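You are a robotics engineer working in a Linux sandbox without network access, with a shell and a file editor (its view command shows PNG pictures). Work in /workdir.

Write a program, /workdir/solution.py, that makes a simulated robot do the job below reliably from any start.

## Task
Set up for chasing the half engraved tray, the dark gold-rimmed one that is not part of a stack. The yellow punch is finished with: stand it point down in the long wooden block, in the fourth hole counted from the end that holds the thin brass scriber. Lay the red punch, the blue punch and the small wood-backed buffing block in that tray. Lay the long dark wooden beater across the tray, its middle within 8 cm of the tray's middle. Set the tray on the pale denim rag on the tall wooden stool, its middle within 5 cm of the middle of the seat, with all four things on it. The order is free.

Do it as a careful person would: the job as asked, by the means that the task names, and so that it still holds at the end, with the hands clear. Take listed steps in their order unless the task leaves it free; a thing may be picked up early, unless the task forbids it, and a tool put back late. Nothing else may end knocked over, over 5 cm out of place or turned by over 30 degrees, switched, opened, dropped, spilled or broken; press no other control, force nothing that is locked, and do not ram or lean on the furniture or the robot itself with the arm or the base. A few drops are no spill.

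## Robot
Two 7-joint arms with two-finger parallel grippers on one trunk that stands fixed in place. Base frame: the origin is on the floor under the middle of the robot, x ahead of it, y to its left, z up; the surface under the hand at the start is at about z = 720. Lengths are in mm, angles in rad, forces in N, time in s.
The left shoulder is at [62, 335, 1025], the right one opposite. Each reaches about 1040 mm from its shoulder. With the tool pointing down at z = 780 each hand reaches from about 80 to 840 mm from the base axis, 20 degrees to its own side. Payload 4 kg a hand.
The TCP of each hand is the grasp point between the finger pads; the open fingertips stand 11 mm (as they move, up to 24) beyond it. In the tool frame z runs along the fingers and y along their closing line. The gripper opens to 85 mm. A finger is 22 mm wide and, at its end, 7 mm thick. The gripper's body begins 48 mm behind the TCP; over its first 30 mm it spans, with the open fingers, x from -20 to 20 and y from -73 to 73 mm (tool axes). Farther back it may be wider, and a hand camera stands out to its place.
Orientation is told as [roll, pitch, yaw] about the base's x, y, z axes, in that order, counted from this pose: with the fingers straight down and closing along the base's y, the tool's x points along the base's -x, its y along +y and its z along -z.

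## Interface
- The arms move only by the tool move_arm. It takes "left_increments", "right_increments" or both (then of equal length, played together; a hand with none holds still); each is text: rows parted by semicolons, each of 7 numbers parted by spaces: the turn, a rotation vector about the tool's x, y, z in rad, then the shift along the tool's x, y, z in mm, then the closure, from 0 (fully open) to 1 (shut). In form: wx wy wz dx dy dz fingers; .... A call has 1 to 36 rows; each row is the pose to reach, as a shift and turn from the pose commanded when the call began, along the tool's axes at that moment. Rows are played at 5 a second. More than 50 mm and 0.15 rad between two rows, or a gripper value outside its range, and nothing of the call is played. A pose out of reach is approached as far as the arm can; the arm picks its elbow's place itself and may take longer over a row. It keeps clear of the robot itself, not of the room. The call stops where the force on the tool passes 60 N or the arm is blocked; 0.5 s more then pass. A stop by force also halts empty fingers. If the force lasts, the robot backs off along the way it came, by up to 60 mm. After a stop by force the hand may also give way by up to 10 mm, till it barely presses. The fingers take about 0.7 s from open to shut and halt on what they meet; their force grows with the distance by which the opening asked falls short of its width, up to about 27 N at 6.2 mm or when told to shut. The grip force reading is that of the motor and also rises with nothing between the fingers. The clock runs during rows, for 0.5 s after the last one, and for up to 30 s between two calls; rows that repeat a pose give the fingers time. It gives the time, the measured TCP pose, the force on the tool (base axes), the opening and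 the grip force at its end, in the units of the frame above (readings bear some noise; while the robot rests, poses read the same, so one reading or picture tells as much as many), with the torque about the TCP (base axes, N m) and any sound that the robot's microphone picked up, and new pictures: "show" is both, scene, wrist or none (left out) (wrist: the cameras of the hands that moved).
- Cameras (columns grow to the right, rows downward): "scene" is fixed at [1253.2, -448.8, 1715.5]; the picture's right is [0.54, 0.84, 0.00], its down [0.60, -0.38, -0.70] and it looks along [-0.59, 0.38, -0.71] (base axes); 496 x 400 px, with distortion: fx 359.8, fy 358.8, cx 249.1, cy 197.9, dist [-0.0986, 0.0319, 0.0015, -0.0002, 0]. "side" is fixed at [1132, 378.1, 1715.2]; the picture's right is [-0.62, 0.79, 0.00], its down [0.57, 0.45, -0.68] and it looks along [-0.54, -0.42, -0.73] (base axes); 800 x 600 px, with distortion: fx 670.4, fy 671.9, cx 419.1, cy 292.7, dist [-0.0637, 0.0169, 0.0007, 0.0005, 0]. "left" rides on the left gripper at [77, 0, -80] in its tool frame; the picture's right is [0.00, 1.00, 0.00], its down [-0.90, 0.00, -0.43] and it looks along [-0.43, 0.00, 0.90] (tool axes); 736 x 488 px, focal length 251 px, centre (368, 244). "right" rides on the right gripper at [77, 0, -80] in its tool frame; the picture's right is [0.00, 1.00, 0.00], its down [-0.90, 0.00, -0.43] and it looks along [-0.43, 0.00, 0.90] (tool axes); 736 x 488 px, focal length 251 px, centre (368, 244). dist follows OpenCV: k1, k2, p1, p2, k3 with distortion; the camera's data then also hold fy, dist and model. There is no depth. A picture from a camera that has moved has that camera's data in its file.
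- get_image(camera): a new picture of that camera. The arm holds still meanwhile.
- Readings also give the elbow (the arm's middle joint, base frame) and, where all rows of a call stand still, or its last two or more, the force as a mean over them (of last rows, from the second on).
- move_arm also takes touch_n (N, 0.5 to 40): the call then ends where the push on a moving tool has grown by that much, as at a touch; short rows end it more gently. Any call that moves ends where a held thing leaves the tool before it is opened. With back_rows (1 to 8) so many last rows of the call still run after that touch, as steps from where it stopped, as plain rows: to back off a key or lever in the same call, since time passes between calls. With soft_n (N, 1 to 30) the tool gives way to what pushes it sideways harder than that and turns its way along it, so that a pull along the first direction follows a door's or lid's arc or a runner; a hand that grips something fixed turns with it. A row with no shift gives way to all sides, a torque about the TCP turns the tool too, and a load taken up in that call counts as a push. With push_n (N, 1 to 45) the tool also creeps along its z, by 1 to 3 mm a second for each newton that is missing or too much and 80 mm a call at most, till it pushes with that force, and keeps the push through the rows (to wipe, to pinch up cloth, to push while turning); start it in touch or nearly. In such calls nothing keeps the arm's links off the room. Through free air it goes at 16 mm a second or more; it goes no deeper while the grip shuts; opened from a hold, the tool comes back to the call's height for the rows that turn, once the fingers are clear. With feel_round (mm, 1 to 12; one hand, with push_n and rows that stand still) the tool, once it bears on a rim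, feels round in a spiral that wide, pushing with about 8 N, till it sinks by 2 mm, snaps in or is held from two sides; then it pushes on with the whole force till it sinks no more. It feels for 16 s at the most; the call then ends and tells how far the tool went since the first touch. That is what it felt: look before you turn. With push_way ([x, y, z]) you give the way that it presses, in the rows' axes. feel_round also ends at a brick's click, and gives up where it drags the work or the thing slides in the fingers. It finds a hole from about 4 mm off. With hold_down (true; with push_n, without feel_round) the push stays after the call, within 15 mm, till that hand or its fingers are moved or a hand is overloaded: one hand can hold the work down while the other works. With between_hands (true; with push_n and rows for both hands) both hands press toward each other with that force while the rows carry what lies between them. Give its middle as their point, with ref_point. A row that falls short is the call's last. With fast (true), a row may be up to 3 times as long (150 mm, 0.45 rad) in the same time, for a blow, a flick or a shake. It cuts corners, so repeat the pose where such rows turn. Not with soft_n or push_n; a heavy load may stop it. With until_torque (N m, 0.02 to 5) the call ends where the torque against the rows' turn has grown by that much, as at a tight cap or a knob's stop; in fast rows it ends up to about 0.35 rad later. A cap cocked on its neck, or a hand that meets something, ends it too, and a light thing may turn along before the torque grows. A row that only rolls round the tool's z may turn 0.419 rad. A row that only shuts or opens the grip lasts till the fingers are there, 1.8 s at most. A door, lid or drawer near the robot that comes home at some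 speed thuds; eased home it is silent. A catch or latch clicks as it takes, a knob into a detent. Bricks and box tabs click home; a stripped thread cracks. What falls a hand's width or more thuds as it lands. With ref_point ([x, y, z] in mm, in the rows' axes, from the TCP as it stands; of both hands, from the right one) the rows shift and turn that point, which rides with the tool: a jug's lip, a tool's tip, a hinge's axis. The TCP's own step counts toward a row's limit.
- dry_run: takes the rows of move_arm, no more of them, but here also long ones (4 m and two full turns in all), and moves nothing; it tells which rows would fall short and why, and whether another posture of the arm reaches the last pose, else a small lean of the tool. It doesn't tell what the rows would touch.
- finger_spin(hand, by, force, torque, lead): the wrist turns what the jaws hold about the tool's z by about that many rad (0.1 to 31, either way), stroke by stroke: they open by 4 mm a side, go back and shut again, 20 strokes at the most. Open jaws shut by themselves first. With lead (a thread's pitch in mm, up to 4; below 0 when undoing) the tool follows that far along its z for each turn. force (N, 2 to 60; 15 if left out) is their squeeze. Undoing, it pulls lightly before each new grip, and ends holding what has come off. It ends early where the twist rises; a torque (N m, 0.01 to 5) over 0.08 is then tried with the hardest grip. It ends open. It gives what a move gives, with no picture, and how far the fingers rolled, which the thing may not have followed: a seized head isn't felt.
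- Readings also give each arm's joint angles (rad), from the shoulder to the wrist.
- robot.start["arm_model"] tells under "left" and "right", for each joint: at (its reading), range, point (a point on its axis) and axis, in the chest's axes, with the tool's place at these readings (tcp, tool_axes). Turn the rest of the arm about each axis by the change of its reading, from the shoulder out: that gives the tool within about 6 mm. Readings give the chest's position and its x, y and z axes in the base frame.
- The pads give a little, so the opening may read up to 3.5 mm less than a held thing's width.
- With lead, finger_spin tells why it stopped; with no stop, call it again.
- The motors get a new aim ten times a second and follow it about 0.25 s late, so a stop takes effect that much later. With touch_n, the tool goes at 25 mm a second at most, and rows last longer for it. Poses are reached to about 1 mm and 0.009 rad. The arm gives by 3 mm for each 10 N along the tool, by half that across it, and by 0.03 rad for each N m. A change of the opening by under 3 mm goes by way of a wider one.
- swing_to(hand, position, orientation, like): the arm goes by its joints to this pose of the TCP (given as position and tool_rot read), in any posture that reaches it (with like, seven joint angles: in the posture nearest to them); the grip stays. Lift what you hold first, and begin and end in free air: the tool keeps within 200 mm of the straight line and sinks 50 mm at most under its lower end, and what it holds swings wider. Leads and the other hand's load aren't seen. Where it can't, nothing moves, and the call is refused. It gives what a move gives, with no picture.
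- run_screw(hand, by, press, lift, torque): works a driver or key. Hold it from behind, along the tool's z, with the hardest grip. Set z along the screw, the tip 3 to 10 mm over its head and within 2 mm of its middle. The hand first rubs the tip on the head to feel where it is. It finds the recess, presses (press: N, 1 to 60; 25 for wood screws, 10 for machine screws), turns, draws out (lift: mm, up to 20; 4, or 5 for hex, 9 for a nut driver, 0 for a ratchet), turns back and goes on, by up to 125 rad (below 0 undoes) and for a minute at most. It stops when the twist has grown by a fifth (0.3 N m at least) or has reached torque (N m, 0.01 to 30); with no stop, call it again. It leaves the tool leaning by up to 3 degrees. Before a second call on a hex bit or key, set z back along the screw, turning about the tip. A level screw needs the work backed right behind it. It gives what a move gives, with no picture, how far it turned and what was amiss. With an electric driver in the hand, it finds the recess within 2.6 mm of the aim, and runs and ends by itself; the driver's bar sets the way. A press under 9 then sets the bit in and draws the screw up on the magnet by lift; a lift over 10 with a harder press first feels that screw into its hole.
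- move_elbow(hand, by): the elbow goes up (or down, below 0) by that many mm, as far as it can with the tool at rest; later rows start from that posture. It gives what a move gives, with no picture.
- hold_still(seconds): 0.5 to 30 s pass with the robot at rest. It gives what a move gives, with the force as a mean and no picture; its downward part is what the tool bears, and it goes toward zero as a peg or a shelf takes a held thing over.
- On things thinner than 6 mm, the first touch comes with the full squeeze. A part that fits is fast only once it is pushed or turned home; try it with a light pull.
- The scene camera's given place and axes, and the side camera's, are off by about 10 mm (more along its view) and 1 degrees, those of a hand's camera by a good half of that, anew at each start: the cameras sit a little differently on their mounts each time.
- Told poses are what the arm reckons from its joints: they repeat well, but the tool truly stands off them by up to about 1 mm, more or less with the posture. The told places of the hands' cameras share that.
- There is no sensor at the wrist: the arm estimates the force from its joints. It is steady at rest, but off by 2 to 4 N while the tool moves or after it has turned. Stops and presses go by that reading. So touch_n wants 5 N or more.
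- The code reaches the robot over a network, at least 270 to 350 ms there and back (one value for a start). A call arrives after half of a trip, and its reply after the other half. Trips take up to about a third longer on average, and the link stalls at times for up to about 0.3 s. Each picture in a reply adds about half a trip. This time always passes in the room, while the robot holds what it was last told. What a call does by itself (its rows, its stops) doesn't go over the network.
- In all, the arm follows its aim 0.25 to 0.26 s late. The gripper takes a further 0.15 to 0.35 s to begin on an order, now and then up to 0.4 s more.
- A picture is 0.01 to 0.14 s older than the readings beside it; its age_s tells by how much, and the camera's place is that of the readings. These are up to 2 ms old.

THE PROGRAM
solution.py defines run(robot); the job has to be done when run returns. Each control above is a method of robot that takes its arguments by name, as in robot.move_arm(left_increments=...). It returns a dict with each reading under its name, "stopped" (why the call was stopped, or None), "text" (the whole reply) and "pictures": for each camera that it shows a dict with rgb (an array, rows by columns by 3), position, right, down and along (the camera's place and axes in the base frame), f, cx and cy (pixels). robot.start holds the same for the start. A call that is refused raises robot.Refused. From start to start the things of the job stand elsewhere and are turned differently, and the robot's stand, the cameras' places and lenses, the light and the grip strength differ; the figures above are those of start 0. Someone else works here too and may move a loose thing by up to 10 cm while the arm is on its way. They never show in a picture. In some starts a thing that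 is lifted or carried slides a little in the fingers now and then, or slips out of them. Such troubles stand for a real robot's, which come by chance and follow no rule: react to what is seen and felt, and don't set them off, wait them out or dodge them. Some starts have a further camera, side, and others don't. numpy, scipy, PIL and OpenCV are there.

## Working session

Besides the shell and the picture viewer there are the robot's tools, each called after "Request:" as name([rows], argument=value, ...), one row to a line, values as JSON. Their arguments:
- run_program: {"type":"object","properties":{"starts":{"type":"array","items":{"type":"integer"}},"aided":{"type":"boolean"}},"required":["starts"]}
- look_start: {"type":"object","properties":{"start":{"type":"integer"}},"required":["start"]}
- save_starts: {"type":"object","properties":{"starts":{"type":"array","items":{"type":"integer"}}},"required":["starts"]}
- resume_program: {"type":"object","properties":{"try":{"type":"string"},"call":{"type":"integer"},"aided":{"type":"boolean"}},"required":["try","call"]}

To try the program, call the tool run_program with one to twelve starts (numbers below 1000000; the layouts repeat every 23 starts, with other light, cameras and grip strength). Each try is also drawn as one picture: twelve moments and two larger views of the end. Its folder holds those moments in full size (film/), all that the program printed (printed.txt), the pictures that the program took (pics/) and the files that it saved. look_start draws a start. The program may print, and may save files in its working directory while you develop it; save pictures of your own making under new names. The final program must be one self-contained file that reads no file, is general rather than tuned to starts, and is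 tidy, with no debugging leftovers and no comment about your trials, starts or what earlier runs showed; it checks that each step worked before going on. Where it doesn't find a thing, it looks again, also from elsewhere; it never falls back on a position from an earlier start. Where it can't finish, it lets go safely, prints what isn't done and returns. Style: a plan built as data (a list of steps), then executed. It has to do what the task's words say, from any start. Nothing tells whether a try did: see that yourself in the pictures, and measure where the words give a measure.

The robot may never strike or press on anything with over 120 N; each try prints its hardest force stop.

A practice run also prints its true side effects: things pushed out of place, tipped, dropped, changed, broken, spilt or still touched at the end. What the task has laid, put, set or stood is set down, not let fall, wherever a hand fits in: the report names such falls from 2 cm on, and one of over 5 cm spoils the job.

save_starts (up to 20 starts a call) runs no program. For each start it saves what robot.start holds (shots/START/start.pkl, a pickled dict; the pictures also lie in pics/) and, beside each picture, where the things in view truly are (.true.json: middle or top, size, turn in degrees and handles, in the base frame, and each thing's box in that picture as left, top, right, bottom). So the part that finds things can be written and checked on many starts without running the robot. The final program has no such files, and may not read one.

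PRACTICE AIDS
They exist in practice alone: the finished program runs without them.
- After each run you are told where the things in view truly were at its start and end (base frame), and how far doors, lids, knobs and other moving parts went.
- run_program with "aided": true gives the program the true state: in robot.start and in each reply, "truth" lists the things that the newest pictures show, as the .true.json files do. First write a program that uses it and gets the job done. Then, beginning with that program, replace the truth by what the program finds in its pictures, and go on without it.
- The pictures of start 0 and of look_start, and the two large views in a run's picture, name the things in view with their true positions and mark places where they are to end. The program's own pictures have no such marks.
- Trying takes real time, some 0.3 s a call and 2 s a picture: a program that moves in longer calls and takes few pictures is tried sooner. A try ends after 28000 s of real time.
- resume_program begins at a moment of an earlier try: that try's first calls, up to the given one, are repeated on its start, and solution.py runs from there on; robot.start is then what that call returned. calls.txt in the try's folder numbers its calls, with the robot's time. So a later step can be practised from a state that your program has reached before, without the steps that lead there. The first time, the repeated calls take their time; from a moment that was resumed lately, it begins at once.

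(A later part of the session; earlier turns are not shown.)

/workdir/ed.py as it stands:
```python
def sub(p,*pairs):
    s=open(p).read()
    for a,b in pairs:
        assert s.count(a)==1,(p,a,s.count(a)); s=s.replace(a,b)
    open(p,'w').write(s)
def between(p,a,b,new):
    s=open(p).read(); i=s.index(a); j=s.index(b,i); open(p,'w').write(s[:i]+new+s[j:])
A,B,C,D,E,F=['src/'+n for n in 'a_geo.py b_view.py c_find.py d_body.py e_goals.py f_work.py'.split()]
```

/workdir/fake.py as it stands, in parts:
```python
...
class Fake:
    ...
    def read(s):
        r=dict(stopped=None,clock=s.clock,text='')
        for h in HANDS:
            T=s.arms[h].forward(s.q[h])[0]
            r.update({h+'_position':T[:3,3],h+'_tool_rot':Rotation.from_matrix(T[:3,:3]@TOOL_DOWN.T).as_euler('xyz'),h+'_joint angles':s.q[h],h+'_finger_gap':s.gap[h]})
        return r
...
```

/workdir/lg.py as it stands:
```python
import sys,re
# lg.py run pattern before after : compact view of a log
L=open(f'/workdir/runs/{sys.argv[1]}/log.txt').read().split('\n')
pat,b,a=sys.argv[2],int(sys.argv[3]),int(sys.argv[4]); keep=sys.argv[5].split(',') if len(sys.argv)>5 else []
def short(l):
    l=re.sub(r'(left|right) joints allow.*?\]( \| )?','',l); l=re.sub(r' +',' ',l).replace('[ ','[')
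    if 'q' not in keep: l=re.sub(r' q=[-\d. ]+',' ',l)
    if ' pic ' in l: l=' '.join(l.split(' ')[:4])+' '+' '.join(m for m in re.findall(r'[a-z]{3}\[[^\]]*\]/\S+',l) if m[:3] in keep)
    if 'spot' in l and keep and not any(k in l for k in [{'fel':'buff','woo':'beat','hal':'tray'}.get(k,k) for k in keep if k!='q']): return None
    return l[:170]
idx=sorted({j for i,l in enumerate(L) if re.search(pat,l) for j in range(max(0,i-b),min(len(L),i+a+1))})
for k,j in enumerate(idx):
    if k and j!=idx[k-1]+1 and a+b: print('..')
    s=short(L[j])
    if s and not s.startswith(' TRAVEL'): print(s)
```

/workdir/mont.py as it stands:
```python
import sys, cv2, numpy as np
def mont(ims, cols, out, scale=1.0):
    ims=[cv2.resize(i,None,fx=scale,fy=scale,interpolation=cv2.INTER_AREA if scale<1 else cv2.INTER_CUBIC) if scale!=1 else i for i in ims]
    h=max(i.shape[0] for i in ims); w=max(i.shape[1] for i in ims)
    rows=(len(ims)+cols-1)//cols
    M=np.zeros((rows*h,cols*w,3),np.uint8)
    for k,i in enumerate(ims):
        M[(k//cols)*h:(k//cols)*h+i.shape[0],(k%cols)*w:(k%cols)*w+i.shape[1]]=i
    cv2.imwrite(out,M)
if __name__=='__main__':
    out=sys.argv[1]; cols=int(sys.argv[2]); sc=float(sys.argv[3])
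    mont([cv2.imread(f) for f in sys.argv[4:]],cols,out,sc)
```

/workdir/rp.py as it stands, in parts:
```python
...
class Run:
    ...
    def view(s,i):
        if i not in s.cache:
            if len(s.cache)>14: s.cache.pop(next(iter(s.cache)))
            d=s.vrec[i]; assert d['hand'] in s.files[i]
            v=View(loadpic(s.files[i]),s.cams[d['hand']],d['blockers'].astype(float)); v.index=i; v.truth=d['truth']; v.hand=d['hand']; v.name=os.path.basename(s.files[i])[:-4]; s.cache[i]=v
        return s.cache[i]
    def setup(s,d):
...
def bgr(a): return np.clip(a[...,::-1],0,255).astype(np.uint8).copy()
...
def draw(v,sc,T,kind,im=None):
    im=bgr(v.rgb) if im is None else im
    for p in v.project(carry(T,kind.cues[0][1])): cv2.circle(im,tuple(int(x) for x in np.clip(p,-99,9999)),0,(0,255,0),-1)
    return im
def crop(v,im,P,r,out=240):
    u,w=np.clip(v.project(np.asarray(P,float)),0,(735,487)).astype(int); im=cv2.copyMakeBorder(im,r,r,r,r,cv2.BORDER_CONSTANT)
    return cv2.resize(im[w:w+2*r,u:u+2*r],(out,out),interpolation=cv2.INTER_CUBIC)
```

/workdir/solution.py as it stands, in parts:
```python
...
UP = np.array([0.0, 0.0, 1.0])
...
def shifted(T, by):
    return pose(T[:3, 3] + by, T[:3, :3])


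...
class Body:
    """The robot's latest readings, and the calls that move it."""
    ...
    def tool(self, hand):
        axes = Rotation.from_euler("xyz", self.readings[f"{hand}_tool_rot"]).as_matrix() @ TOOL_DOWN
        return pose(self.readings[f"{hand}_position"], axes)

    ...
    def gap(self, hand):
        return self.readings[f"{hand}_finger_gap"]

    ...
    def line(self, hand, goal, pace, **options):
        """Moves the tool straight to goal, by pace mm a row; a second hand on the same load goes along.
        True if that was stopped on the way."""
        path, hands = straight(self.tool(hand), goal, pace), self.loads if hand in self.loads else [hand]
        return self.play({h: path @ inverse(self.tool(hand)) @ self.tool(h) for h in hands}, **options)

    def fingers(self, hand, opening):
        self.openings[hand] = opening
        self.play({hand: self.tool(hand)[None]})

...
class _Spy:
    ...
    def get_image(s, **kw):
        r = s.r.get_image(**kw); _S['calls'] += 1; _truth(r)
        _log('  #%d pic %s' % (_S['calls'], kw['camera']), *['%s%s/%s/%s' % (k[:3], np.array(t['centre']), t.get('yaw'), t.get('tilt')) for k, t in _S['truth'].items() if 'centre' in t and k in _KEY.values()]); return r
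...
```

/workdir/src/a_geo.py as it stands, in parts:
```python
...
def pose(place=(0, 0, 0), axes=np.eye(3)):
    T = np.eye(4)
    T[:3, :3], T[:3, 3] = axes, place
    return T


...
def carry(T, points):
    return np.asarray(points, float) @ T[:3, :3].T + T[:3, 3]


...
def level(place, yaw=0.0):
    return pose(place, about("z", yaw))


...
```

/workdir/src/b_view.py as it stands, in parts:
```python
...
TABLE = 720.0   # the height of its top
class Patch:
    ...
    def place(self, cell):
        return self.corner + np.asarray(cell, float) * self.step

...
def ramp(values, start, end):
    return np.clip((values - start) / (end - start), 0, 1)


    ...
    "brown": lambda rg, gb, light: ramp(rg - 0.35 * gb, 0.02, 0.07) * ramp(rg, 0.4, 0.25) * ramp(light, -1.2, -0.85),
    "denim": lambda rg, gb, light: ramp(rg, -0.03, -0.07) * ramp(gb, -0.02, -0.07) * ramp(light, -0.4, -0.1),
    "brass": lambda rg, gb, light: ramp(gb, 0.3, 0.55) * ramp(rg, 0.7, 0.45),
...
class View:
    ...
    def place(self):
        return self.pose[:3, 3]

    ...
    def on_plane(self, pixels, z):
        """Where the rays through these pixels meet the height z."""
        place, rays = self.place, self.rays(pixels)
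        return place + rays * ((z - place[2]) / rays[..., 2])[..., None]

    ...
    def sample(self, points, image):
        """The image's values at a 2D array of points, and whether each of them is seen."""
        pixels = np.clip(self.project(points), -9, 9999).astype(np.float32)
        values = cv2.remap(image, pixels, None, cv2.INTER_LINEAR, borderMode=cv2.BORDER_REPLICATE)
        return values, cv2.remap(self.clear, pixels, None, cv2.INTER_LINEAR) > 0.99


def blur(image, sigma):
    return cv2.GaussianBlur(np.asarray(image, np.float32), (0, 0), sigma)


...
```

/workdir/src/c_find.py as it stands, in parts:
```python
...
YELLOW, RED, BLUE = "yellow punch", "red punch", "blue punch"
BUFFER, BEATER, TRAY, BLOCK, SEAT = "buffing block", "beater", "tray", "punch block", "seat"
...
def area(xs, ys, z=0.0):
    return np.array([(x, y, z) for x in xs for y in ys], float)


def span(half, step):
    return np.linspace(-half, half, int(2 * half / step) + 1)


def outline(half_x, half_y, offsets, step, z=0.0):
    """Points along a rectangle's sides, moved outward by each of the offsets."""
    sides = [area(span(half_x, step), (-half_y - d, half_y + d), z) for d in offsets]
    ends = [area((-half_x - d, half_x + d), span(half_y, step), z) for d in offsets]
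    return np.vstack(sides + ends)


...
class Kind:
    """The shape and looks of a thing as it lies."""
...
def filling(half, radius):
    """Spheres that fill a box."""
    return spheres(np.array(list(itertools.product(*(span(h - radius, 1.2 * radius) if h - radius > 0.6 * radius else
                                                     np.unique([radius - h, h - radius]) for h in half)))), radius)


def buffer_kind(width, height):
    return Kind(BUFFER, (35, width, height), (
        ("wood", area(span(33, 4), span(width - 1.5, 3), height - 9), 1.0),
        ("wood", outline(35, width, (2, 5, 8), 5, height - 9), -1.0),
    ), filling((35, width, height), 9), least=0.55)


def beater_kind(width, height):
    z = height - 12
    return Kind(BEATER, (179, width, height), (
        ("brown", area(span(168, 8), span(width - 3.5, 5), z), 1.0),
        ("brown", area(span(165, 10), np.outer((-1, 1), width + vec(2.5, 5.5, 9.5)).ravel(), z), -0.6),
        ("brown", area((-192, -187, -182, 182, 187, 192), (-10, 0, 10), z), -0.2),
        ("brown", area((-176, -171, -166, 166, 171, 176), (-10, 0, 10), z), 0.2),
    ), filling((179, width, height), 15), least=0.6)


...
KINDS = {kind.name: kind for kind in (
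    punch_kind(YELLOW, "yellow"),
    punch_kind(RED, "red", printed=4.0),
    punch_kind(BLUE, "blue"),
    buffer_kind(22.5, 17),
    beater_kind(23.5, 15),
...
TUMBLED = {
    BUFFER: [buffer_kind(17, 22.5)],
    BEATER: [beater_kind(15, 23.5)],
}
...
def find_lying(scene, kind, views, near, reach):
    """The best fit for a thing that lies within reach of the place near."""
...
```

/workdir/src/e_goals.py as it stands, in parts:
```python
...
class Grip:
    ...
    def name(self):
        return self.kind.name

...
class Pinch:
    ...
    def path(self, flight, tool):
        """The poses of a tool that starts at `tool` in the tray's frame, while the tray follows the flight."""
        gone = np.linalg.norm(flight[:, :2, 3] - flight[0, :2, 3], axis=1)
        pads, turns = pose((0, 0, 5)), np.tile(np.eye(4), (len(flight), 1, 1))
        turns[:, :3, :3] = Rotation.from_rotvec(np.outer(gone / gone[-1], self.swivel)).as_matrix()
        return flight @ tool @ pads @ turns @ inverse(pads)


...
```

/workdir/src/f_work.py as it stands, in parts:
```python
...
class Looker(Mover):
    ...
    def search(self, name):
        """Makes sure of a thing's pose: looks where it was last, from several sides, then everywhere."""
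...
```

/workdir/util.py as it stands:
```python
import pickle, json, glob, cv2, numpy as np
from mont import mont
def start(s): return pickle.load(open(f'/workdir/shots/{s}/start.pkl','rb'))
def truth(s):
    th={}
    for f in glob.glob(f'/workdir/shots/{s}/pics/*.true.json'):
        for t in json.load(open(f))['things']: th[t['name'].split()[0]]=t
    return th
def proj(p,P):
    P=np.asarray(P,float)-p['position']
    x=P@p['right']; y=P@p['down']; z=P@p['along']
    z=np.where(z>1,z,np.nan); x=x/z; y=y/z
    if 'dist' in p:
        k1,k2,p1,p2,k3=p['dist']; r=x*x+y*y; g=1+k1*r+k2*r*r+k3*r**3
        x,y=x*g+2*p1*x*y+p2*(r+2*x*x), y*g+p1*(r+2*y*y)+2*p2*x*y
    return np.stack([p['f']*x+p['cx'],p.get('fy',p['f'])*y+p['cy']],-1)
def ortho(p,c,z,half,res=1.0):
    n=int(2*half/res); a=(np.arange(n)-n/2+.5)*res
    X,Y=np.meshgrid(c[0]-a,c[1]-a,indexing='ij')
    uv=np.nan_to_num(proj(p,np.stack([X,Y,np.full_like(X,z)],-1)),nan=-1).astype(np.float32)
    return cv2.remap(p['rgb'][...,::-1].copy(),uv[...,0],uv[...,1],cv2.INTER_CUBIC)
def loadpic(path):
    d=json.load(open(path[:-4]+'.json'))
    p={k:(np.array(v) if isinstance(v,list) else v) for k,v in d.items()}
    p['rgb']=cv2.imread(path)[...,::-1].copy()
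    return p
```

```bash
cd /workdir; python lg.py 027_start207 'STEP buffing' 0 0 | head -3; awk '/STEP buffing/{f=1} f' runs/027_start207/log.txt | grep -v "TRAVEL\|spot [ytrb][erle][lauad]" | sed -E 's/ q=[-0-9. ]+/ /; s/(left|right) joints allow[^]]*\]( \| )?//g; s/ +/ /g' | cut -c1-170 | head -70
```

```text
STEP buffing block cpu=33
STEP buffing block cpu=35
STEP buffing block cpu=38
STEP buffing block cpu=33
 #100 move t=276 l n=21 p=[297.1 218.4 884.2] F=[ 0.6 1.5 -1.3] gap=68.8 gf=0 
 #101 pic left
 spot block ok 1.17 [529.2 200.7 741. ] 90 
 spot buffin ok 0.95 [298.5 220.4 737. ] 85 
 #102 move t=280 l n=5 p=[299.2 220.3 799.2] F=[ 0.5 1. -1.1] gap=68.8 gf=0 
 #103 move t=283 l n=11 touch p=[299.1 220.7 747.6] F=[-0.1 -0.7 -1.1] gap=68.8 gf=0 
 #104 move t=285 l n=1 p=[298.9 220.5 748. ] F=[-0.4 0.6 0.1] gap=45.2 gf=39 
 CLOSE buffing block True tool-grasp [0.4 0.1 0.5] z [ 0.6 -0.5 -100. ]
 #105 move t=287 l n=6 p=[299.1 220.1 817.4] F=[-1.7 1. -1.4] gap=45.2 gf=40 
 #106 move t=291 l n=23 p=[438.6 76.8 867.2] F=[-0.6 0.5 0.5] gap=0.0 gf=32 stopped in row 15 (left hand): the held thing left the tool; the commanded pose is now the
SETBACK the buffing block is no longer in the left hand
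STEP buffing block cpu=35
 #107 move t=297 l n=24 p=[410.2 95.9 967.4] F=[-3.1 0.7 -0.7] gap=85.2 gf=0 
 #108 move t=298 l n=1 p=[411.3 95.7 931.1] F=[-0.6 -0.1 -2.1] gap=85.2 gf=0 
 #109 pic left
 spot block ok 1.25 [529.2 200.7 741. ] 90 
 spot buffin ok 0.96 [392.3 121.5 737. ] 49 
 spot buffin ok 0.96 [392.3 121.5 737. ] 49 
 #110 move t=305 l n=14 p=[392.8 121.5 885.2] F=[0.7 0.1 0.2] gap=69.2 gf=0 
 #111 pic left
 spot buffin ok 0.94 [393. 121.1 737. ] 49 
 #112 move t=308 l n=5 p=[392.4 121.8 799.2] F=[-1.1 0.4 -1.8] gap=69.2 gf=0 
 #113 move t=311 l n=11 touch p=[393. 120.1 747.4] F=[0.2 0. 3. ] gap=69.2 gf=0 
 #114 move t=313 l n=1 p=[393.1 120.1 747.7] F=[-0.3 0.8 2. ] gap=45.2 gf=40 
 CLOSE buffing block True tool-grasp [ 0.1 -1. 0.2] z [ -0.4 -0.2 -100. ]
 #115 move t=316 l n=6 p=[393.4 120.3 817.7] F=[-0.2 0.4 1.7] gap=0.0 gf=32 stopped in row 6 (left hand): the held thing left the tool; the commanded pose is now the 
SETBACK the buffing block is no longer in the left hand
STEP buffing block cpu=38
 #116 move t=319 l n=13 p=[365.6 138.3 932.1] F=[-1.5 0.3 1.5] gap=85.2 gf=0 
 #117 pic left
 spot block ok 1.21 [529.2 200.7 741. ] 90 
 spot buffin ok 0.97 [378.9 142.4 737. ] 91 
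 spot buffin ok 0.97 [378.9 142.4 737. ] 91 
 #118 move t=328 l n=22 p=[379.2 142.3 884.4] F=[-0.7 0.5 0.5] gap=69.2 gf=0 
 #119 pic left
 spot buffin ok 0.95 [379.3 141.3 737. ] 91 
 #120 move t=331 l n=5 p=[379.1 141.5 799.3] F=[-0.5 0.7 0.1] gap=69.2 gf=0 
 #121 move t=334 l n=11 touch p=[379. 141.2 747.1] F=[-0.4 -1.6 -0.4] gap=69.2 gf=0 
 #122 move t=336 l n=1 p=[379.3 141.1 747.8] F=[ 0.6 -0.4 0.4] gap=45.2 gf=39 
 CLOSE buffing block True tool-grasp [ 0. -0.2 0.3] z [ 0.3 -0.2 -100. ]
 #123 move t=339 l n=6 p=[379.3 141.7 817.9] F=[-0.4 -1.7 0.2] gap=0.0 gf=31 stopped in row 6 (left hand): the held thing left the tool; the commanded pose is now the 
SETBACK the buffing block is no longer in the left hand
STEP buffing block cpu=42
 #124 move t=344 l n=20 p=[351.1 159.4 931.8] F=[-0.7 -2.2 0.2] gap=85.2 gf=0 
 #125 pic left
 spot block ok 1.19 [529.2 200.7 741. ] 90 
 spot buffin MISSING 0.00 
 spot buffin MISSING 0.00 
 #126 move t=350 l n=14 p=[ 391.3 171.3 1021.8] F=[-2.8 -0.6 0.1] gap=85.2 gf=0 
 #127 pic left
 spot buffin MISSING 0.00 
 spot buffin MISSING 0.00 
 #128 move t=357 l n=24 p=[ 350.9 136.7 1012.1] F=[-0.2 -0.5 2.3] gap=85.2 gf=0 
 #129 move t=359 l n=3 p=[ 358.1 117. 1021.8] F=[ 0.6 -1.6 1.6] gap=85.2 gf=0 
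 #130 pic left
 spot block ok 1.15 [529.2 200.7 741. ] 90 
 spot buffin MISSING 0.00 
 spot buffin MISSING 0.00 
 #131 move t=365 r n=16 p=[ 379.9 -420.6 1130.3] F=[ 0.1 -0.8 1.5] gap=85.2 gf=0 
 #132 pic right
 #133 move t=372 l n=22 p=[ 399.8 230.4 1200.2] F=[-1.8 -0.5 0.2] gap=85.2 gf=0 
 #134 pic left
 #135 move t=376 l n=14 p=[ 540.6 300.5 1299.9] F=[-2.2 -1.7 0.7] gap=85.2 gf=0 
 #136 pic left
 #137 move t=380 l n=7 p=[ 600. 41. 1298.9] F=[-1.5 -0.5 1.3] gap=85.2 gf=0 
 #138 pic left
 #139 move t=386 l n=13 p=[ 400.5 419.2 1250.2] F=[-0.4 -1.7 0.6] gap=85.2 gf=0 
 #140 pic left
 #141 move t=389 l n=5 p=[ 519.5 480.1 1319.6] F=[-1.4 -1.9 1. ] gap=85.2 gf=0 
```

View /workdir/runs/027_start207/film.png

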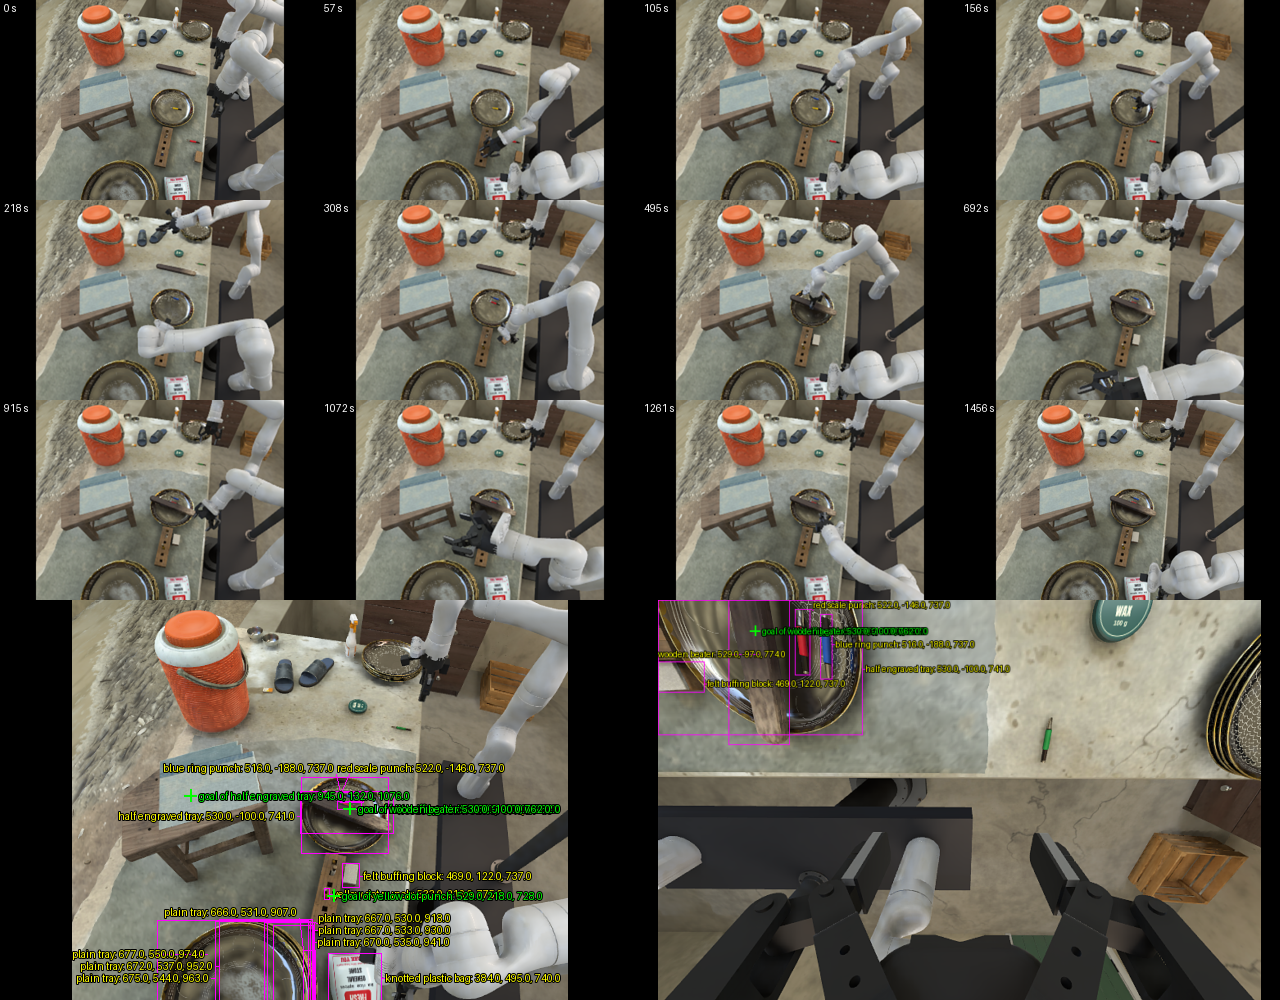

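```bash
cd /workdir; cat > t32.py <<'EOF'
from rp import *
R=Run('027_start207')
ds=[d for d in R.spots if d['name']==BUFFER and len(d['views'])==1]
seen=[];ims=[]
for d in ds:
    if d['views'][0] in seen: continue
    seen.append(d['views'][0]); sc,vs=R.setup(d); v=vs[0]
    if len(seen) in (1,2,3,4): continue
    ims.append(crop(v,bgr(v.rgb),(440,130,740),70,300)); print(v.name,v.place)
    if len(ims)==12: break
while len(ims)%4: ims.append(ims[0]*0)
cv2.imwrite('v/b207.png',np.vstack([np.hstack(ims[i:i+4]) for i in range(0,len(ims),4)]))
EOF
python t32.py; grep -n "CLOSE tray" -B4 runs/027_start207/log.txt | sed -E 's/ q=[-0-9. ]+/ /; s/(left|right) joints allow[^]]*\]( \| )?//g; s/ +/ /g' | cut -c1-170 | head -24
```

```text
147_left [ 396.3  110.5 1039.3]
150_left [387.3 225.8 964.8]
156_left [ 382.5  132.1 1039.2]
159_left [ 369.   136.7 1129.3]
162_left [ 391.   143.9 1129.3]
185_left [ 384.6  132.9 1036.3]
188_left [ 369.3  137.3 1130. ]
190_left [ 390.8  143.4 1129.8]
229_left [ 383.   131.4 1039.4]
231_left [ 369.   137.7 1129.5]
235_left [ 390.8  143.7 1128.8]
257_left [ 382.4  132.5 1039.3]
484- spot blue p ok 0.85 [ 516.6 -187.7 737.5] 171 
485- spot beater ok 0.98 [524.4 -95.2 777. ] -10 
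486- #244 move t=656 l n=10 p=[452.9 80.1 783.9] F=[ 0.3 1. -1.8] gap=21.6 gf=0 
487- #245 move t=658 l n=11 touch p=[461.2 61.9 772.9] F=[0.6 0. 1. ] gap=21.6 gf=0 stopped in row 7 (left hand): the force on the tool changed by as much as was asked; t
488: CLOSE tray False tool-grasp [-14.1 16.9 19.9] z [ 43. -67.9 -59.5]
--
621- spot blue p ok 0.83 [ 516.6 -187.7 737.5] 171 
622- spot beater ok 0.94 [526.5 -95.5 775.7] 170 
623- #312 move t=846 l n=10 p=[453.9 80.7 783.8] F=[0.7 0. 0.3] gap=22.4 gf=0 
624- #313 move t=848 l n=11 touch p=[460.8 65.4 773.6] F=[-2. 1. 4.4] gap=22.4 gf=0 stopped in row 6 (left hand): the force on the tool changed by as much as was asked; t
625: CLOSE tray False tool-grasp [-14.5 20.4 20.6] z [ 43. -67.8 -59.7]
--
758- spot blue p ok 0.73 [ 516.6 -187.7 737.5] 171 
759- spot beater ok 0.90 [526.5 -95.5 775.7] 170 
760- #380 move t=1032 l n=10 p=[451.1 80.6 783.6] F=[-1.5 0.6 -0.7] gap=22.4 gf=0 
761- #381 move t=1034 l n=11 touch p=[462.2 61.5 773.3] F=[ 0.2 -0.4 1.2] gap=22.0 gf=0 stopped in row 7 (left hand): the force on the tool changed by as much as was aske
762: CLOSE tray False tool-grasp [-13.1 16.5 20.3] z [ 42.9 -67.9 -59.5]
--
843- spot blue p ok 0.76 [ 516.6 -187.7 737.5] 171 
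844- spot beater ok 0.91 [526.5 -95.4 775.7] 169 
845- #422 move t=1152 l n=10 p=[453.8 80.2 783.8] F=[-0.2 -0.2 1.8] gap=22.0 gf=0 
846- #423 move t=1154 l n=11 touch p=[461.9 64.8 773.7] F=[-0.5 0.8 2.8] gap=22.0 gf=0 stopped in row 7 (left hand): the force on the tool changed by as much as was asked
847: CLOSE tray False tool-grasp [-13.4 19.8 20.7] z [ 42.9 -68. -59.5]
--
```

View /workdir/v/b207.png

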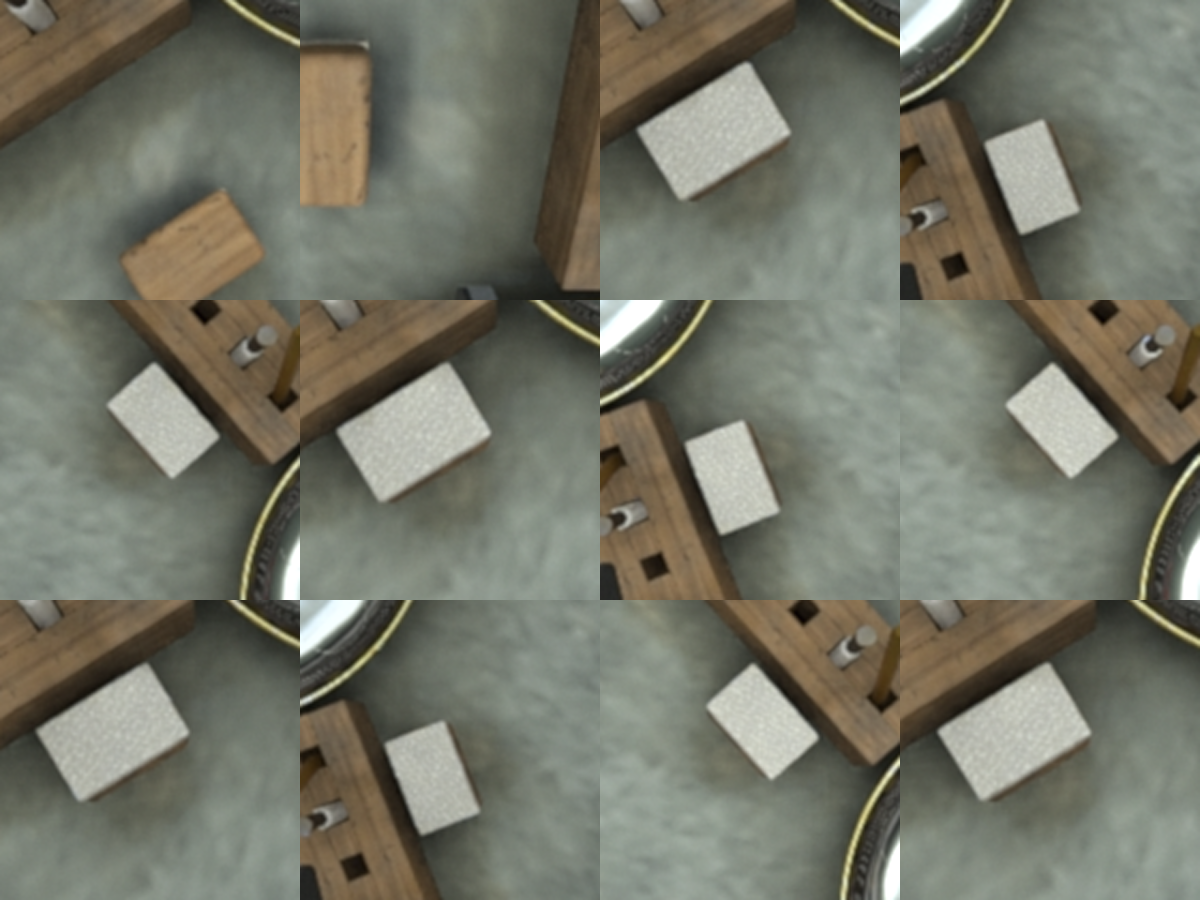

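```bash
cd /workdir; cat > t33.py <<'EOF'
import re,glob,numpy as np
K={'yellow punch':'yellow','red punch':'red pu','blue punch':'blue p','buffing block':'buffin','beater':'beater'}
n=0
for f in sorted(glob.glob('runs/*/log.txt')):
    L=open(f).read().split('\n'); out=[]; closes=sum('CLOSE' in l and 'True' in l and 'tray' not in l for l in L)
    for i,l in enumerate(L):
        m=re.match(r'SETBACK the (.*) is no longer',l)
        if m and m[1] in K:
            j=max(k for k in range(i) if ' move ' in L[k]); p=np.array(re.search(r'p=\[([^\]]*)\]',L[j])[1].split(),float)
            jj=max(k for k in range(j) if ' move ' in L[k]); gf=re.search(r'gf=(\d+)',L[jj])[1]; p0=np.array(re.search(r'p=\[([^\]]*)\]',L[jj])[1].split(),float)
            s=next((x for x in L[i:] if 'spot '+K[m[1]]+' ok' in x),None)
            q=np.array(re.search(r'\[([^\]]*)\]',s)[1].split(),float) if s else p*np.nan
            out.append('%s h%.0f gf%s %s d%.0f'%(m[1][:3],p[2]-735,gf,'V' if np.hypot(*(p-p0)[:2])<8 else 'M',np.hypot(*(p-q)[:2])))
    n+=1
    if out: print(f[5:-8],closes,'|',' | '.join(out))
print(n)
EOF
python t33.py
```

```text
011_start0 14 | red h99 gf26 M d18 | buf h133 gf27 M d121
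011_start3 8 | bea h122 gf40 M d50 | bea h122 gf0 V d82
015_start0 6 | red h130 gf27 M d19
015_start1 6 | red h81 gf38 V d1
015_start3 8 | yel h92 gf41 V d25 | yel h328 gf41 M d11 | bea h83 gf41 V d85
016_start1 6 | blu h288 gf38 M d25
016_start13 6 | red h133 gf26 M d38
017_start11 6 | bea h82 gf29 V d12
017_start16 8 | blu h127 gf28 V d17 | yel h93 gf2 V d12
018_start102 8 | red h80 gf24 V d23 | red h131 gf24 M d127 | bea h83 gf24 V d8
018_start16 6 | bea h116 gf28 M d41
025_start102 6 | blu h39 gf24 V d24
025_start104 6 | blu h70 gf39 V d20
025_start105 7 | red h133 gf36 M d9 | red h131 gf2 V d29 | buf h88 gf35 V d1
025_start16 8 | yel h93 gf27 V d27 | red h80 gf28 V d45 | bea h83 gf28 V d3
027_start207 8 | yel h267 gf40 V d11 | buf h132 gf40 M d64 | buf h83 gf40 V d26 | buf h83 gf39 V dnan
027_start209 9 | blu h128 gf39 V d16 | blu h62 gf39 V d27 | yel h86 gf38 V d11 | buf h86 gf39 V d5
027_start215 8 | blu h127 gf41 V d19 | yel h236 gf41 M d69 | buf h84 gf40 V d12
027_start216 6 | buf h90 gf33 V d5
36
```

```bash
cd /workdir; cat > x1.py <<'EOF'

def run(robot):
    np.set_printoptions(precision=1,suppress=True,linewidth=170)
    b=Body(robot); h='left'
    def t(tag):
        r=robot.get_image(camera=h); T=r['truth']; T=T['things'] if isinstance(T,dict) else T
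        y=[x for x in T if x['name'].startswith('felt')]
        print(tag,y and {k:v for k,v in y[0].items() if k in('centre','yaw','tilt','size')},b.tool(h)[:3,3],b.gap(h),b.readings[h+'_finger_force'],b.readings['stopped'])
    t('open')
    b.fingers(h,GAP); t('closed')
    b.line(h,shifted(b.tool(h),70*UP),12); t('lifted')
    robot.hold_still(seconds=1); t('later')
EOF
cat src/[a-f]_*.py x1.py | sed 's/GAP/41.5/' > solution.py; sed -n 120,124p runs/027_start207/calls.txt
```

```text
120 330.8 s move_arm
121 333.9 s move_arm
122 336.3 s move_arm
123 339.2 s move_arm
124 344.1 s move_arm
```

Request:
resume_program(try="027_start207", call=121, aided=true)

```text
start 207: the program ran to its end; ended at 342 s after 7 calls; force stops 0; side effects: felt buffing block was let fall 4 cm into its place; picture: runs/028_start207/film.png
truly, at the start (base frame, mm): yellow dot punch middle [502.0, -100.0, 737.0], turned -90.0 degrees; third hole from the left in the punch block top [530.0, 220.0, 728.0], turned -90.0 degrees; red scale punch middle [342.0, 120.0, 726.0], turned 0.0 degrees; half engraved tray middle [530.0, -100.0, 741.0], turned -90.0 degrees; blue ring punch middle [530.0, 260.0, 776.0], turned -90.0 degrees; felt buffing block middle [299.0, 220.0, 737.0], turned 85.0 degrees; wooden beater middle [564.0, -487.0, 735.0], turned 177.0 degrees; seat of the work stool top [945.0, 132.0, 1076.0], turned -90.0 degrees
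truly, at the end (base frame, mm): yellow dot punch middle [532.0, 216.0, 775.0], turned 113.0 degrees; third hole from the left in the punch block top [529.0, 218.0, 728.0], turned -90.0 degrees; red scale punch middle [522.0, -146.0, 737.0], turned -10.0 degrees; half engraved tray middle [530.0, -100.0, 741.0], turned -90.0 degrees; blue ring punch middle [516.0, -188.0, 737.0], turned -101.0 degrees; felt buffing block middle [309.0, 153.0, 742.0], turned 63.0 degrees; wooden beater middle [564.0, -487.0, 735.0], turned 177.0 degrees; seat of the work stool top [945.0, 132.0, 1076.0], turned -90.0 degrees; white line punch middle [526.0, 138.0, 776.0], turned -90.0 degrees; brass scriber middle [530.0, 109.0, 786.0], turned -89.0 degrees; punch block middle [529.0, 198.0, 741.0], turned -90.0 degrees; knotted plastic bag middle [384.0, 495.0, 740.0]; green star punch middle [352.0, -620.0, 726.0], turned -90.0 degrees
open {'centre': [380.0, 141.0, 737.0], 'size': [70.0, 45.0, 34.0], 'yaw': 90.0, 'tilt': 0} [379.  141.2 747.2] 69.2 0.0 None
closed {'centre': [380.0, 141.0, 737.0], 'size': [70.0, 45.0, 34.0], 'yaw': 90.0, 'tilt': 0} [379.3 140.9 747.7] 45.2 12.0 None
lifted {'centre': [309.0, 153.0, 742.0], 'size': [70.0, 45.0, 34.0], 'yaw': 63.0, 'tilt': 90} [379.8 141.4 816.8] 41.2 0.0 stopped in row 6 (left hand): the held thing left the tool; the commanded pose is now the measured one
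later {'centre': [309.0, 153.0, 742.0], 'size': [70.0, 45.0, 34.0], 'yaw': 63.0, 'tilt': 90} [379.8 141.4 816.8] 41.2 0.0 stopped in row 6 (left hand): the held thing left the tool; the commanded pose is now the measured one
```

```bash
cd /workdir; cat src/[a-f]_*.py > solution.py; ls runs | tail -3; ls runs/028_start207/pics
```

```text
027_start220
028_start207
tmp
154_left.json
154_left.png
156_left.json
156_left.png
158_left.json
158_left.png
160_left.json
160_left.png
```

```bash
cd /workdir; python - <<'EOF'
import cv2,numpy as np
a=cv2.imread('runs/028_start207/pics/160_left.png'); b=cv2.imread('runs/028_start207/pics/154_left.png')
cv2.imwrite('v/b28.png',np.hstack([a,b]))
EOF
```

```text
(no output)
```

View /workdir/v/b28.png

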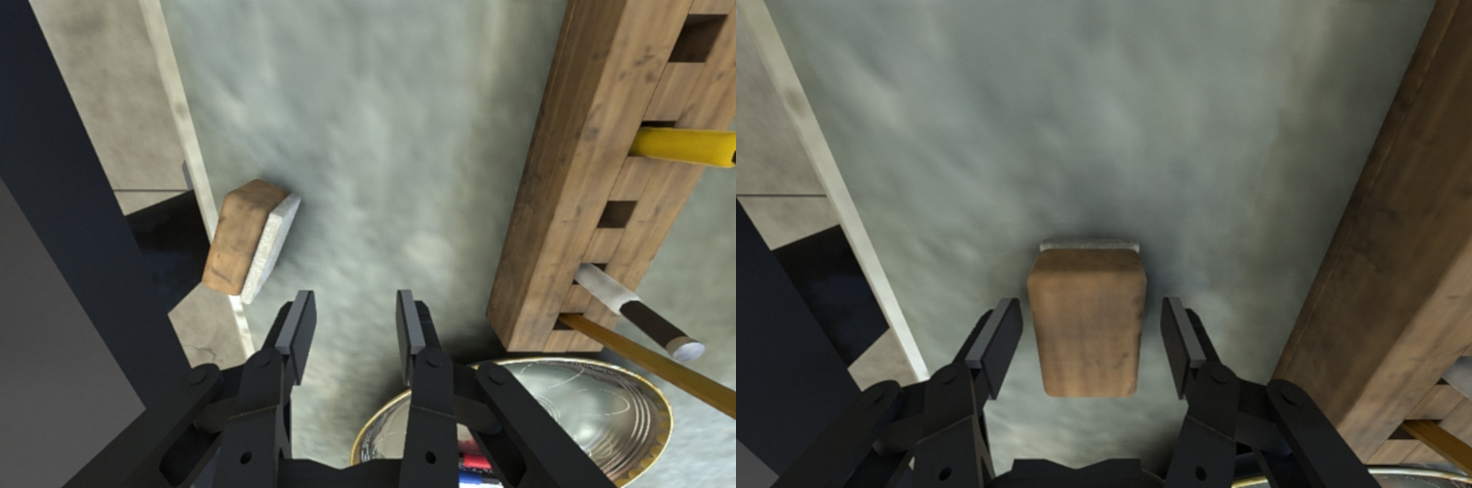

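```bash
cd /workdir; cat > t34.py <<'EOF'
from rp import *
np.set_printoptions(precision=2)
R=Run('027_start207')
ds=[d for d in R.spots if d['name']==BUFFER and len(d['views'])==1]
sc,_=R.setup(ds[8])
T=level((469,122,737),92)
def col(v,P):
    c,s=v.sample(P[None],blur(v.rgb,0.7))
    if s.mean()<0.5: return None
    r,g,b=np.log(c[s]/v.camera.table_colour).T
    return np.array([np.median(r-g),np.median(g-b),np.median((r+g+b)/3)]),np.array([np.std(r-g),np.std(g-b),np.std((r+g+b)/3)])
for i in range(ds[8]['views'][0],ds[8]['views'][0]+22):
    v=R.view(i); a=col(v,carry(T,area(span(28,3),span(16,3),17))); t=col(v,area(span(30,5)+380,span(30,5)+150,720)); c=col(v,area(span(30,5)+480,span(30,5)-620,720))
    print(v.name,v.place.round(),a,t and t[0],c and c[0])
EOF
python t34.py
```

```text
156_left [ 383.  132. 1039.] (array([ 0.02, -0.04,  0.31], dtype=float32), array([0.06, 0.09, 0.64], dtype=float32)) [-0.04 -0.02  0.05] None
159_left [ 369.  137. 1129.] (array([ 0.01, -0.04,  0.31], dtype=float32), array([0.05, 0.07, 0.58], dtype=float32)) [-0.04 -0.02  0.02] None
162_left [ 391.  144. 1129.] (array([ 0.01, -0.04,  0.33], dtype=float32), array([0.04, 0.07, 0.6 ], dtype=float32)) [-0.04 -0.02  0.04] None
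164_right [ 381. -379. 1237.] None None [ 0.   -0.02  0.43]
167_left [ 393.  180. 1303.] (array([ 0.02, -0.03,  0.37], dtype=float32), array([0.02, 0.04, 0.48], dtype=float32)) [-0.04 -0.02  0.09] None
169_left [ 531.  295. 1415.] None [-0.04 -0.02  0.08] [0.01 0.01 0.37]
171_left [ 594.   31. 1413.] (array([ 0.02, -0.03,  0.37], dtype=float32), array([0.03, 0.05, 0.52], dtype=float32)) None None
173_left [ 433.  423. 1361.] (array([ 0.01, -0.03,  0.35], dtype=float32), array([0.02, 0.03, 0.4 ], dtype=float32)) None None
175_left [ 509.  465. 1434.] None None None
178_right [ 479. -575. 1311.] None None [ 0.   -0.02  0.45]
180_right [ 533. -255. 1431.] None None None
182_right [ 475.  -80. 1310.] (array([ 0.  , -0.07,  0.39], dtype=float32), array([0.04, 0.07, 0.46], dtype=float32)) [-0.05 -0.04  0.08] None
185_left [ 385.  133. 1036.] (array([ 0.01, -0.04,  0.35], dtype=float32), array([0.06, 0.09, 0.63], dtype=float32)) [-0.04 -0.02  0.06] None
188_left [ 369.  137. 1130.] (array([ 0.01, -0.04,  0.38], dtype=float32), array([0.05, 0.07, 0.57], dtype=float32)) [-0.04 -0.02  0.08] None
190_left [ 391.  143. 1130.] (array([ 0.01, -0.04,  0.39], dtype=float32), array([0.04, 0.06, 0.59], dtype=float32)) [-0.04 -0.02  0.11] None
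192_right [ 382. -379. 1238.] None None [ 0.   -0.02  0.41]
194_left [ 394.  180. 1303.] (array([ 0.02, -0.03,  0.28], dtype=float32), array([0.02, 0.04, 0.47], dtype=float32)) [-0.04 -0.02 -0.01] None
197_left [ 529.  295. 1415.] None [-0.04 -0.02  0.03] [0.01 0.01 0.32]
199_left [ 594.   31. 1415.] (array([ 0.02, -0.04,  0.34], dtype=float32), array([0.03, 0.04, 0.49], dtype=float32)) None None
201_left [ 435.  425. 1361.] (array([ 0.02, -0.03,  0.3 ], dtype=float32), array([0.01, 0.03, 0.42], dtype=float32)) None None
203_left [ 508.  466. 1434.] None None None
205_right [ 479. -576. 1311.] None None [ 0.   -0.02  0.35]
```

```bash
cd /workdir; python - <<'EOF'
from ed import *
sub(B,('''    "denim":''','''    "felt": lambda rg, gb, light: (ramp(light, 0, 0.3) * ramp(light, 0.8, 0.6) * ramp(abs(rg - 0.02), 0.1, 0.04)
                                   * ramp(abs(gb + 0.03), 0.14, 0.07)),
    "denim":'''))
between(C,'def buffer_kind','def beater_kind','''def buffer_kind(half, look="wood", felt_edge=0):
    """`felt_edge` is the width of the felt beside the wood, where both face up."""
    length, width, z = half[0], half[1] - felt_edge / 2, half[2] - (9 if look == "wood" else 0)
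    return Kind(BUFFER, half, (
        (look, area(span(length - 2, 4), span(width - 1.5, 3), z), 1.0),
        (look, outline(length, width, (2, 5, 8), 5, z), -1.0),
    ), filling(half, 9), least=0.55)


''')
sub(C,('buffer_kind(22.5, 17),','buffer_kind((35, 22.5, 17)),'),
('BUFFER: [buffer_kind(17, 22.5)],','''BUFFER: [buffer_kind((35, 22.5, 17), "felt"), buffer_kind((35, 17, 22.5), felt_edge=8),
             buffer_kind((22.5, 17, 35), felt_edge=8)],'''))
EOF
cat > t35.py <<'EOF'
from rp import *
# best scores of every buffer kind in close views
for run in sys.argv[1:]:
    R=Run(run); done=set(); out=[]
    for d in R.spots:
        if len(d['views'])!=1 or d['views'][0] in done or TRAY not in d['scene']['poses'] or BUFFER not in d['scene']['poses']: continue
        if d['name'] not in (BUFFER,RED): continue
        done.add(d['views'][0]); sc,vs=R.setup(d); v=vs[0]
        if v.place[2]>1200: continue
        if len(out)>13: break
        near=v.on_plane(v.centre,TABLE)
        fs=[find_lying(sc,k,vs,near,150) for k in [KINDS[BUFFER],*TUMBLED[BUFFER]]]
        out.append('%s %s felt@%s'%(v.name[:3],' '.join('%.2f'%f.score for f in fs),fs[1].pose[:2,3].round() if fs[1].score>0.4 else ''))
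    print(run,' | '.join(out))
EOF
timeout 550 python t35.py 027_start207 027_start209 027_start212 025_start105 025_start106
```

```text
027_start207 015 0.38 0.08 0.27 0.49 felt@ | 108 0.18 0.05 0.30 0.34 felt@ | 110 0.72 0.30 0.58 0.66 felt@ | 126 0.19 0.21 0.28 0.27 felt@ | 129 0.95 0.27 0.65 0.61 felt@ | 138 0.96 0.34 0.53 0.66 felt@ | 140 0.94 0.33 0.65 0.61 felt@ | 147 0.97 0.31 0.65 0.64 felt@ | 150 0.95 0.27 0.65 0.63 felt@ | 156 0.03 0.93 0.50 0.41 felt@[457. 141.] | 159 0.10 0.92 0.44 0.51 felt@[458. 142.] | 162 0.23 0.93 0.33 0.47 felt@[458. 142.] | 185 0.04 0.94 0.49 0.39 felt@[457. 141.] | 188 0.11 0.94 0.44 0.52 felt@[458. 141.]
027_start209 015 0.67 0.14 0.47 0.52 felt@ | 036 0.57 0.02 0.34 0.49 felt@ | 155 0.94 0.32 0.65 0.67 felt@ | 171 0.22 0.18 0.30 0.32 felt@ | 174 0.88 0.23 0.62 0.58 felt@ | 180 0.97 0.19 0.64 0.64 felt@ | 182 0.88 0.18 0.62 0.59 felt@ | 196 0.95 0.27 0.64 0.64 felt@ | 213 0.92 0.17 0.62 0.50 felt@ | 216 0.51 0.33 0.39 0.41 felt@ | 221 0.86 0.24 0.55 0.61 felt@
027_start212 015 0.19 0.23 0.18 0.24 felt@ | 096 0.81 0.38 0.61 0.63 felt@ | 114 0.21 0.20 0.33 0.33 felt@ | 116 0.88 0.17 0.61 0.60 felt@ | 130 0.95 0.28 0.63 0.64 felt@ | 148 0.91 0.20 0.62 0.67 felt@ | 151 0.53 0.31 0.42 0.45 felt@ | 156 0.86 0.22 0.55 0.59 felt@
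025_start105 015 0.52 0.19 0.84 0.66 felt@ | 094 0.76 0.16 0.69 0.81 felt@ | 096 0.83 0.17 0.58 0.75 felt@ | 108 0.18 0.22 0.29 0.32 felt@ | 111 0.40 0.28 0.50 0.34 felt@ | 123 0.18 0.21 0.28 0.30 felt@ | 125 0.19 0.24 0.32 0.31 felt@ | 129 0.97 0.45 0.53 0.65 felt@[473. 125.] | 131 0.96 0.17 0.66 0.63 felt@ | 142 0.95 0.38 0.64 0.63 felt@ | 145 0.94 0.40 0.65 0.64 felt@[423.  20.] | 158 0.95 0.40 0.65 0.63 felt@ | 160 0.53 0.21 0.76 0.96 felt@ | 178 0.91 0.15 0.61 0.67 felt@
025_start106 083 0.82 0.24 0.65 0.70 felt@ | 099 0.00 0.39 0.22 0.21 felt@ | 102 0.96 0.33 0.65 0.64 felt@ | 116 0.94 0.18 0.65 0.65 felt@ | 119 0.00 0.24 0.00 0.00 felt@ | 135 0.91 0.16 0.61 0.65 felt@ | 137 0.32 0.24 0.29 0.34 felt@ | 143 0.87 0.18 0.61 0.52 felt@
```

```bash
cd /workdir; cat > t36.py <<'EOF'
from rp import *
R=Run('025_start105'); ims=[]; done=set()
for d in R.spots:
    if len(d['views'])!=1 or d['views'][0] in done or d['name'] not in (BUFFER,RED): continue
    if os.path.basename(R.files[d['views'][0]])[:3] not in ('015','094','096','160'): continue
    done.add(d['views'][0]); sc,vs=R.setup(d); v=vs[0]; near=v.on_plane(v.centre,TABLE); im=bgr(v.rgb)
    for k in TUMBLED[BUFFER][1:]:
        f=find_lying(sc,k,vs,near,150); print(v.name,f.score,f.pose[:3,3]); draw(v,sc,f.pose,k,im)
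    ims.append(im)
cv2.imwrite('v/fp.png',np.vstack([np.hstack(ims[:2]),np.hstack(ims[2:4])]))
EOF
python t36.py
```

```text
015_left 0.8438188428763883 [361.2 311.3 742.5]
015_left 0.6577476625282701 [378.4 301.3 755. ]
094_left 0.6916941866108954 [359.  301.  742.5]
094_left 0.808716332912445 [366.  288.6 755. ]
096_left 0.5782021843290257 [336.2 299.9 742.5]
096_left 0.7477729243295445 [321.1 302.8 755. ]
160_left 0.7629843257995973 [457.6  72.4 753.5]
160_left 0.9620389214018522 [461.3  54.4 766. ]
```

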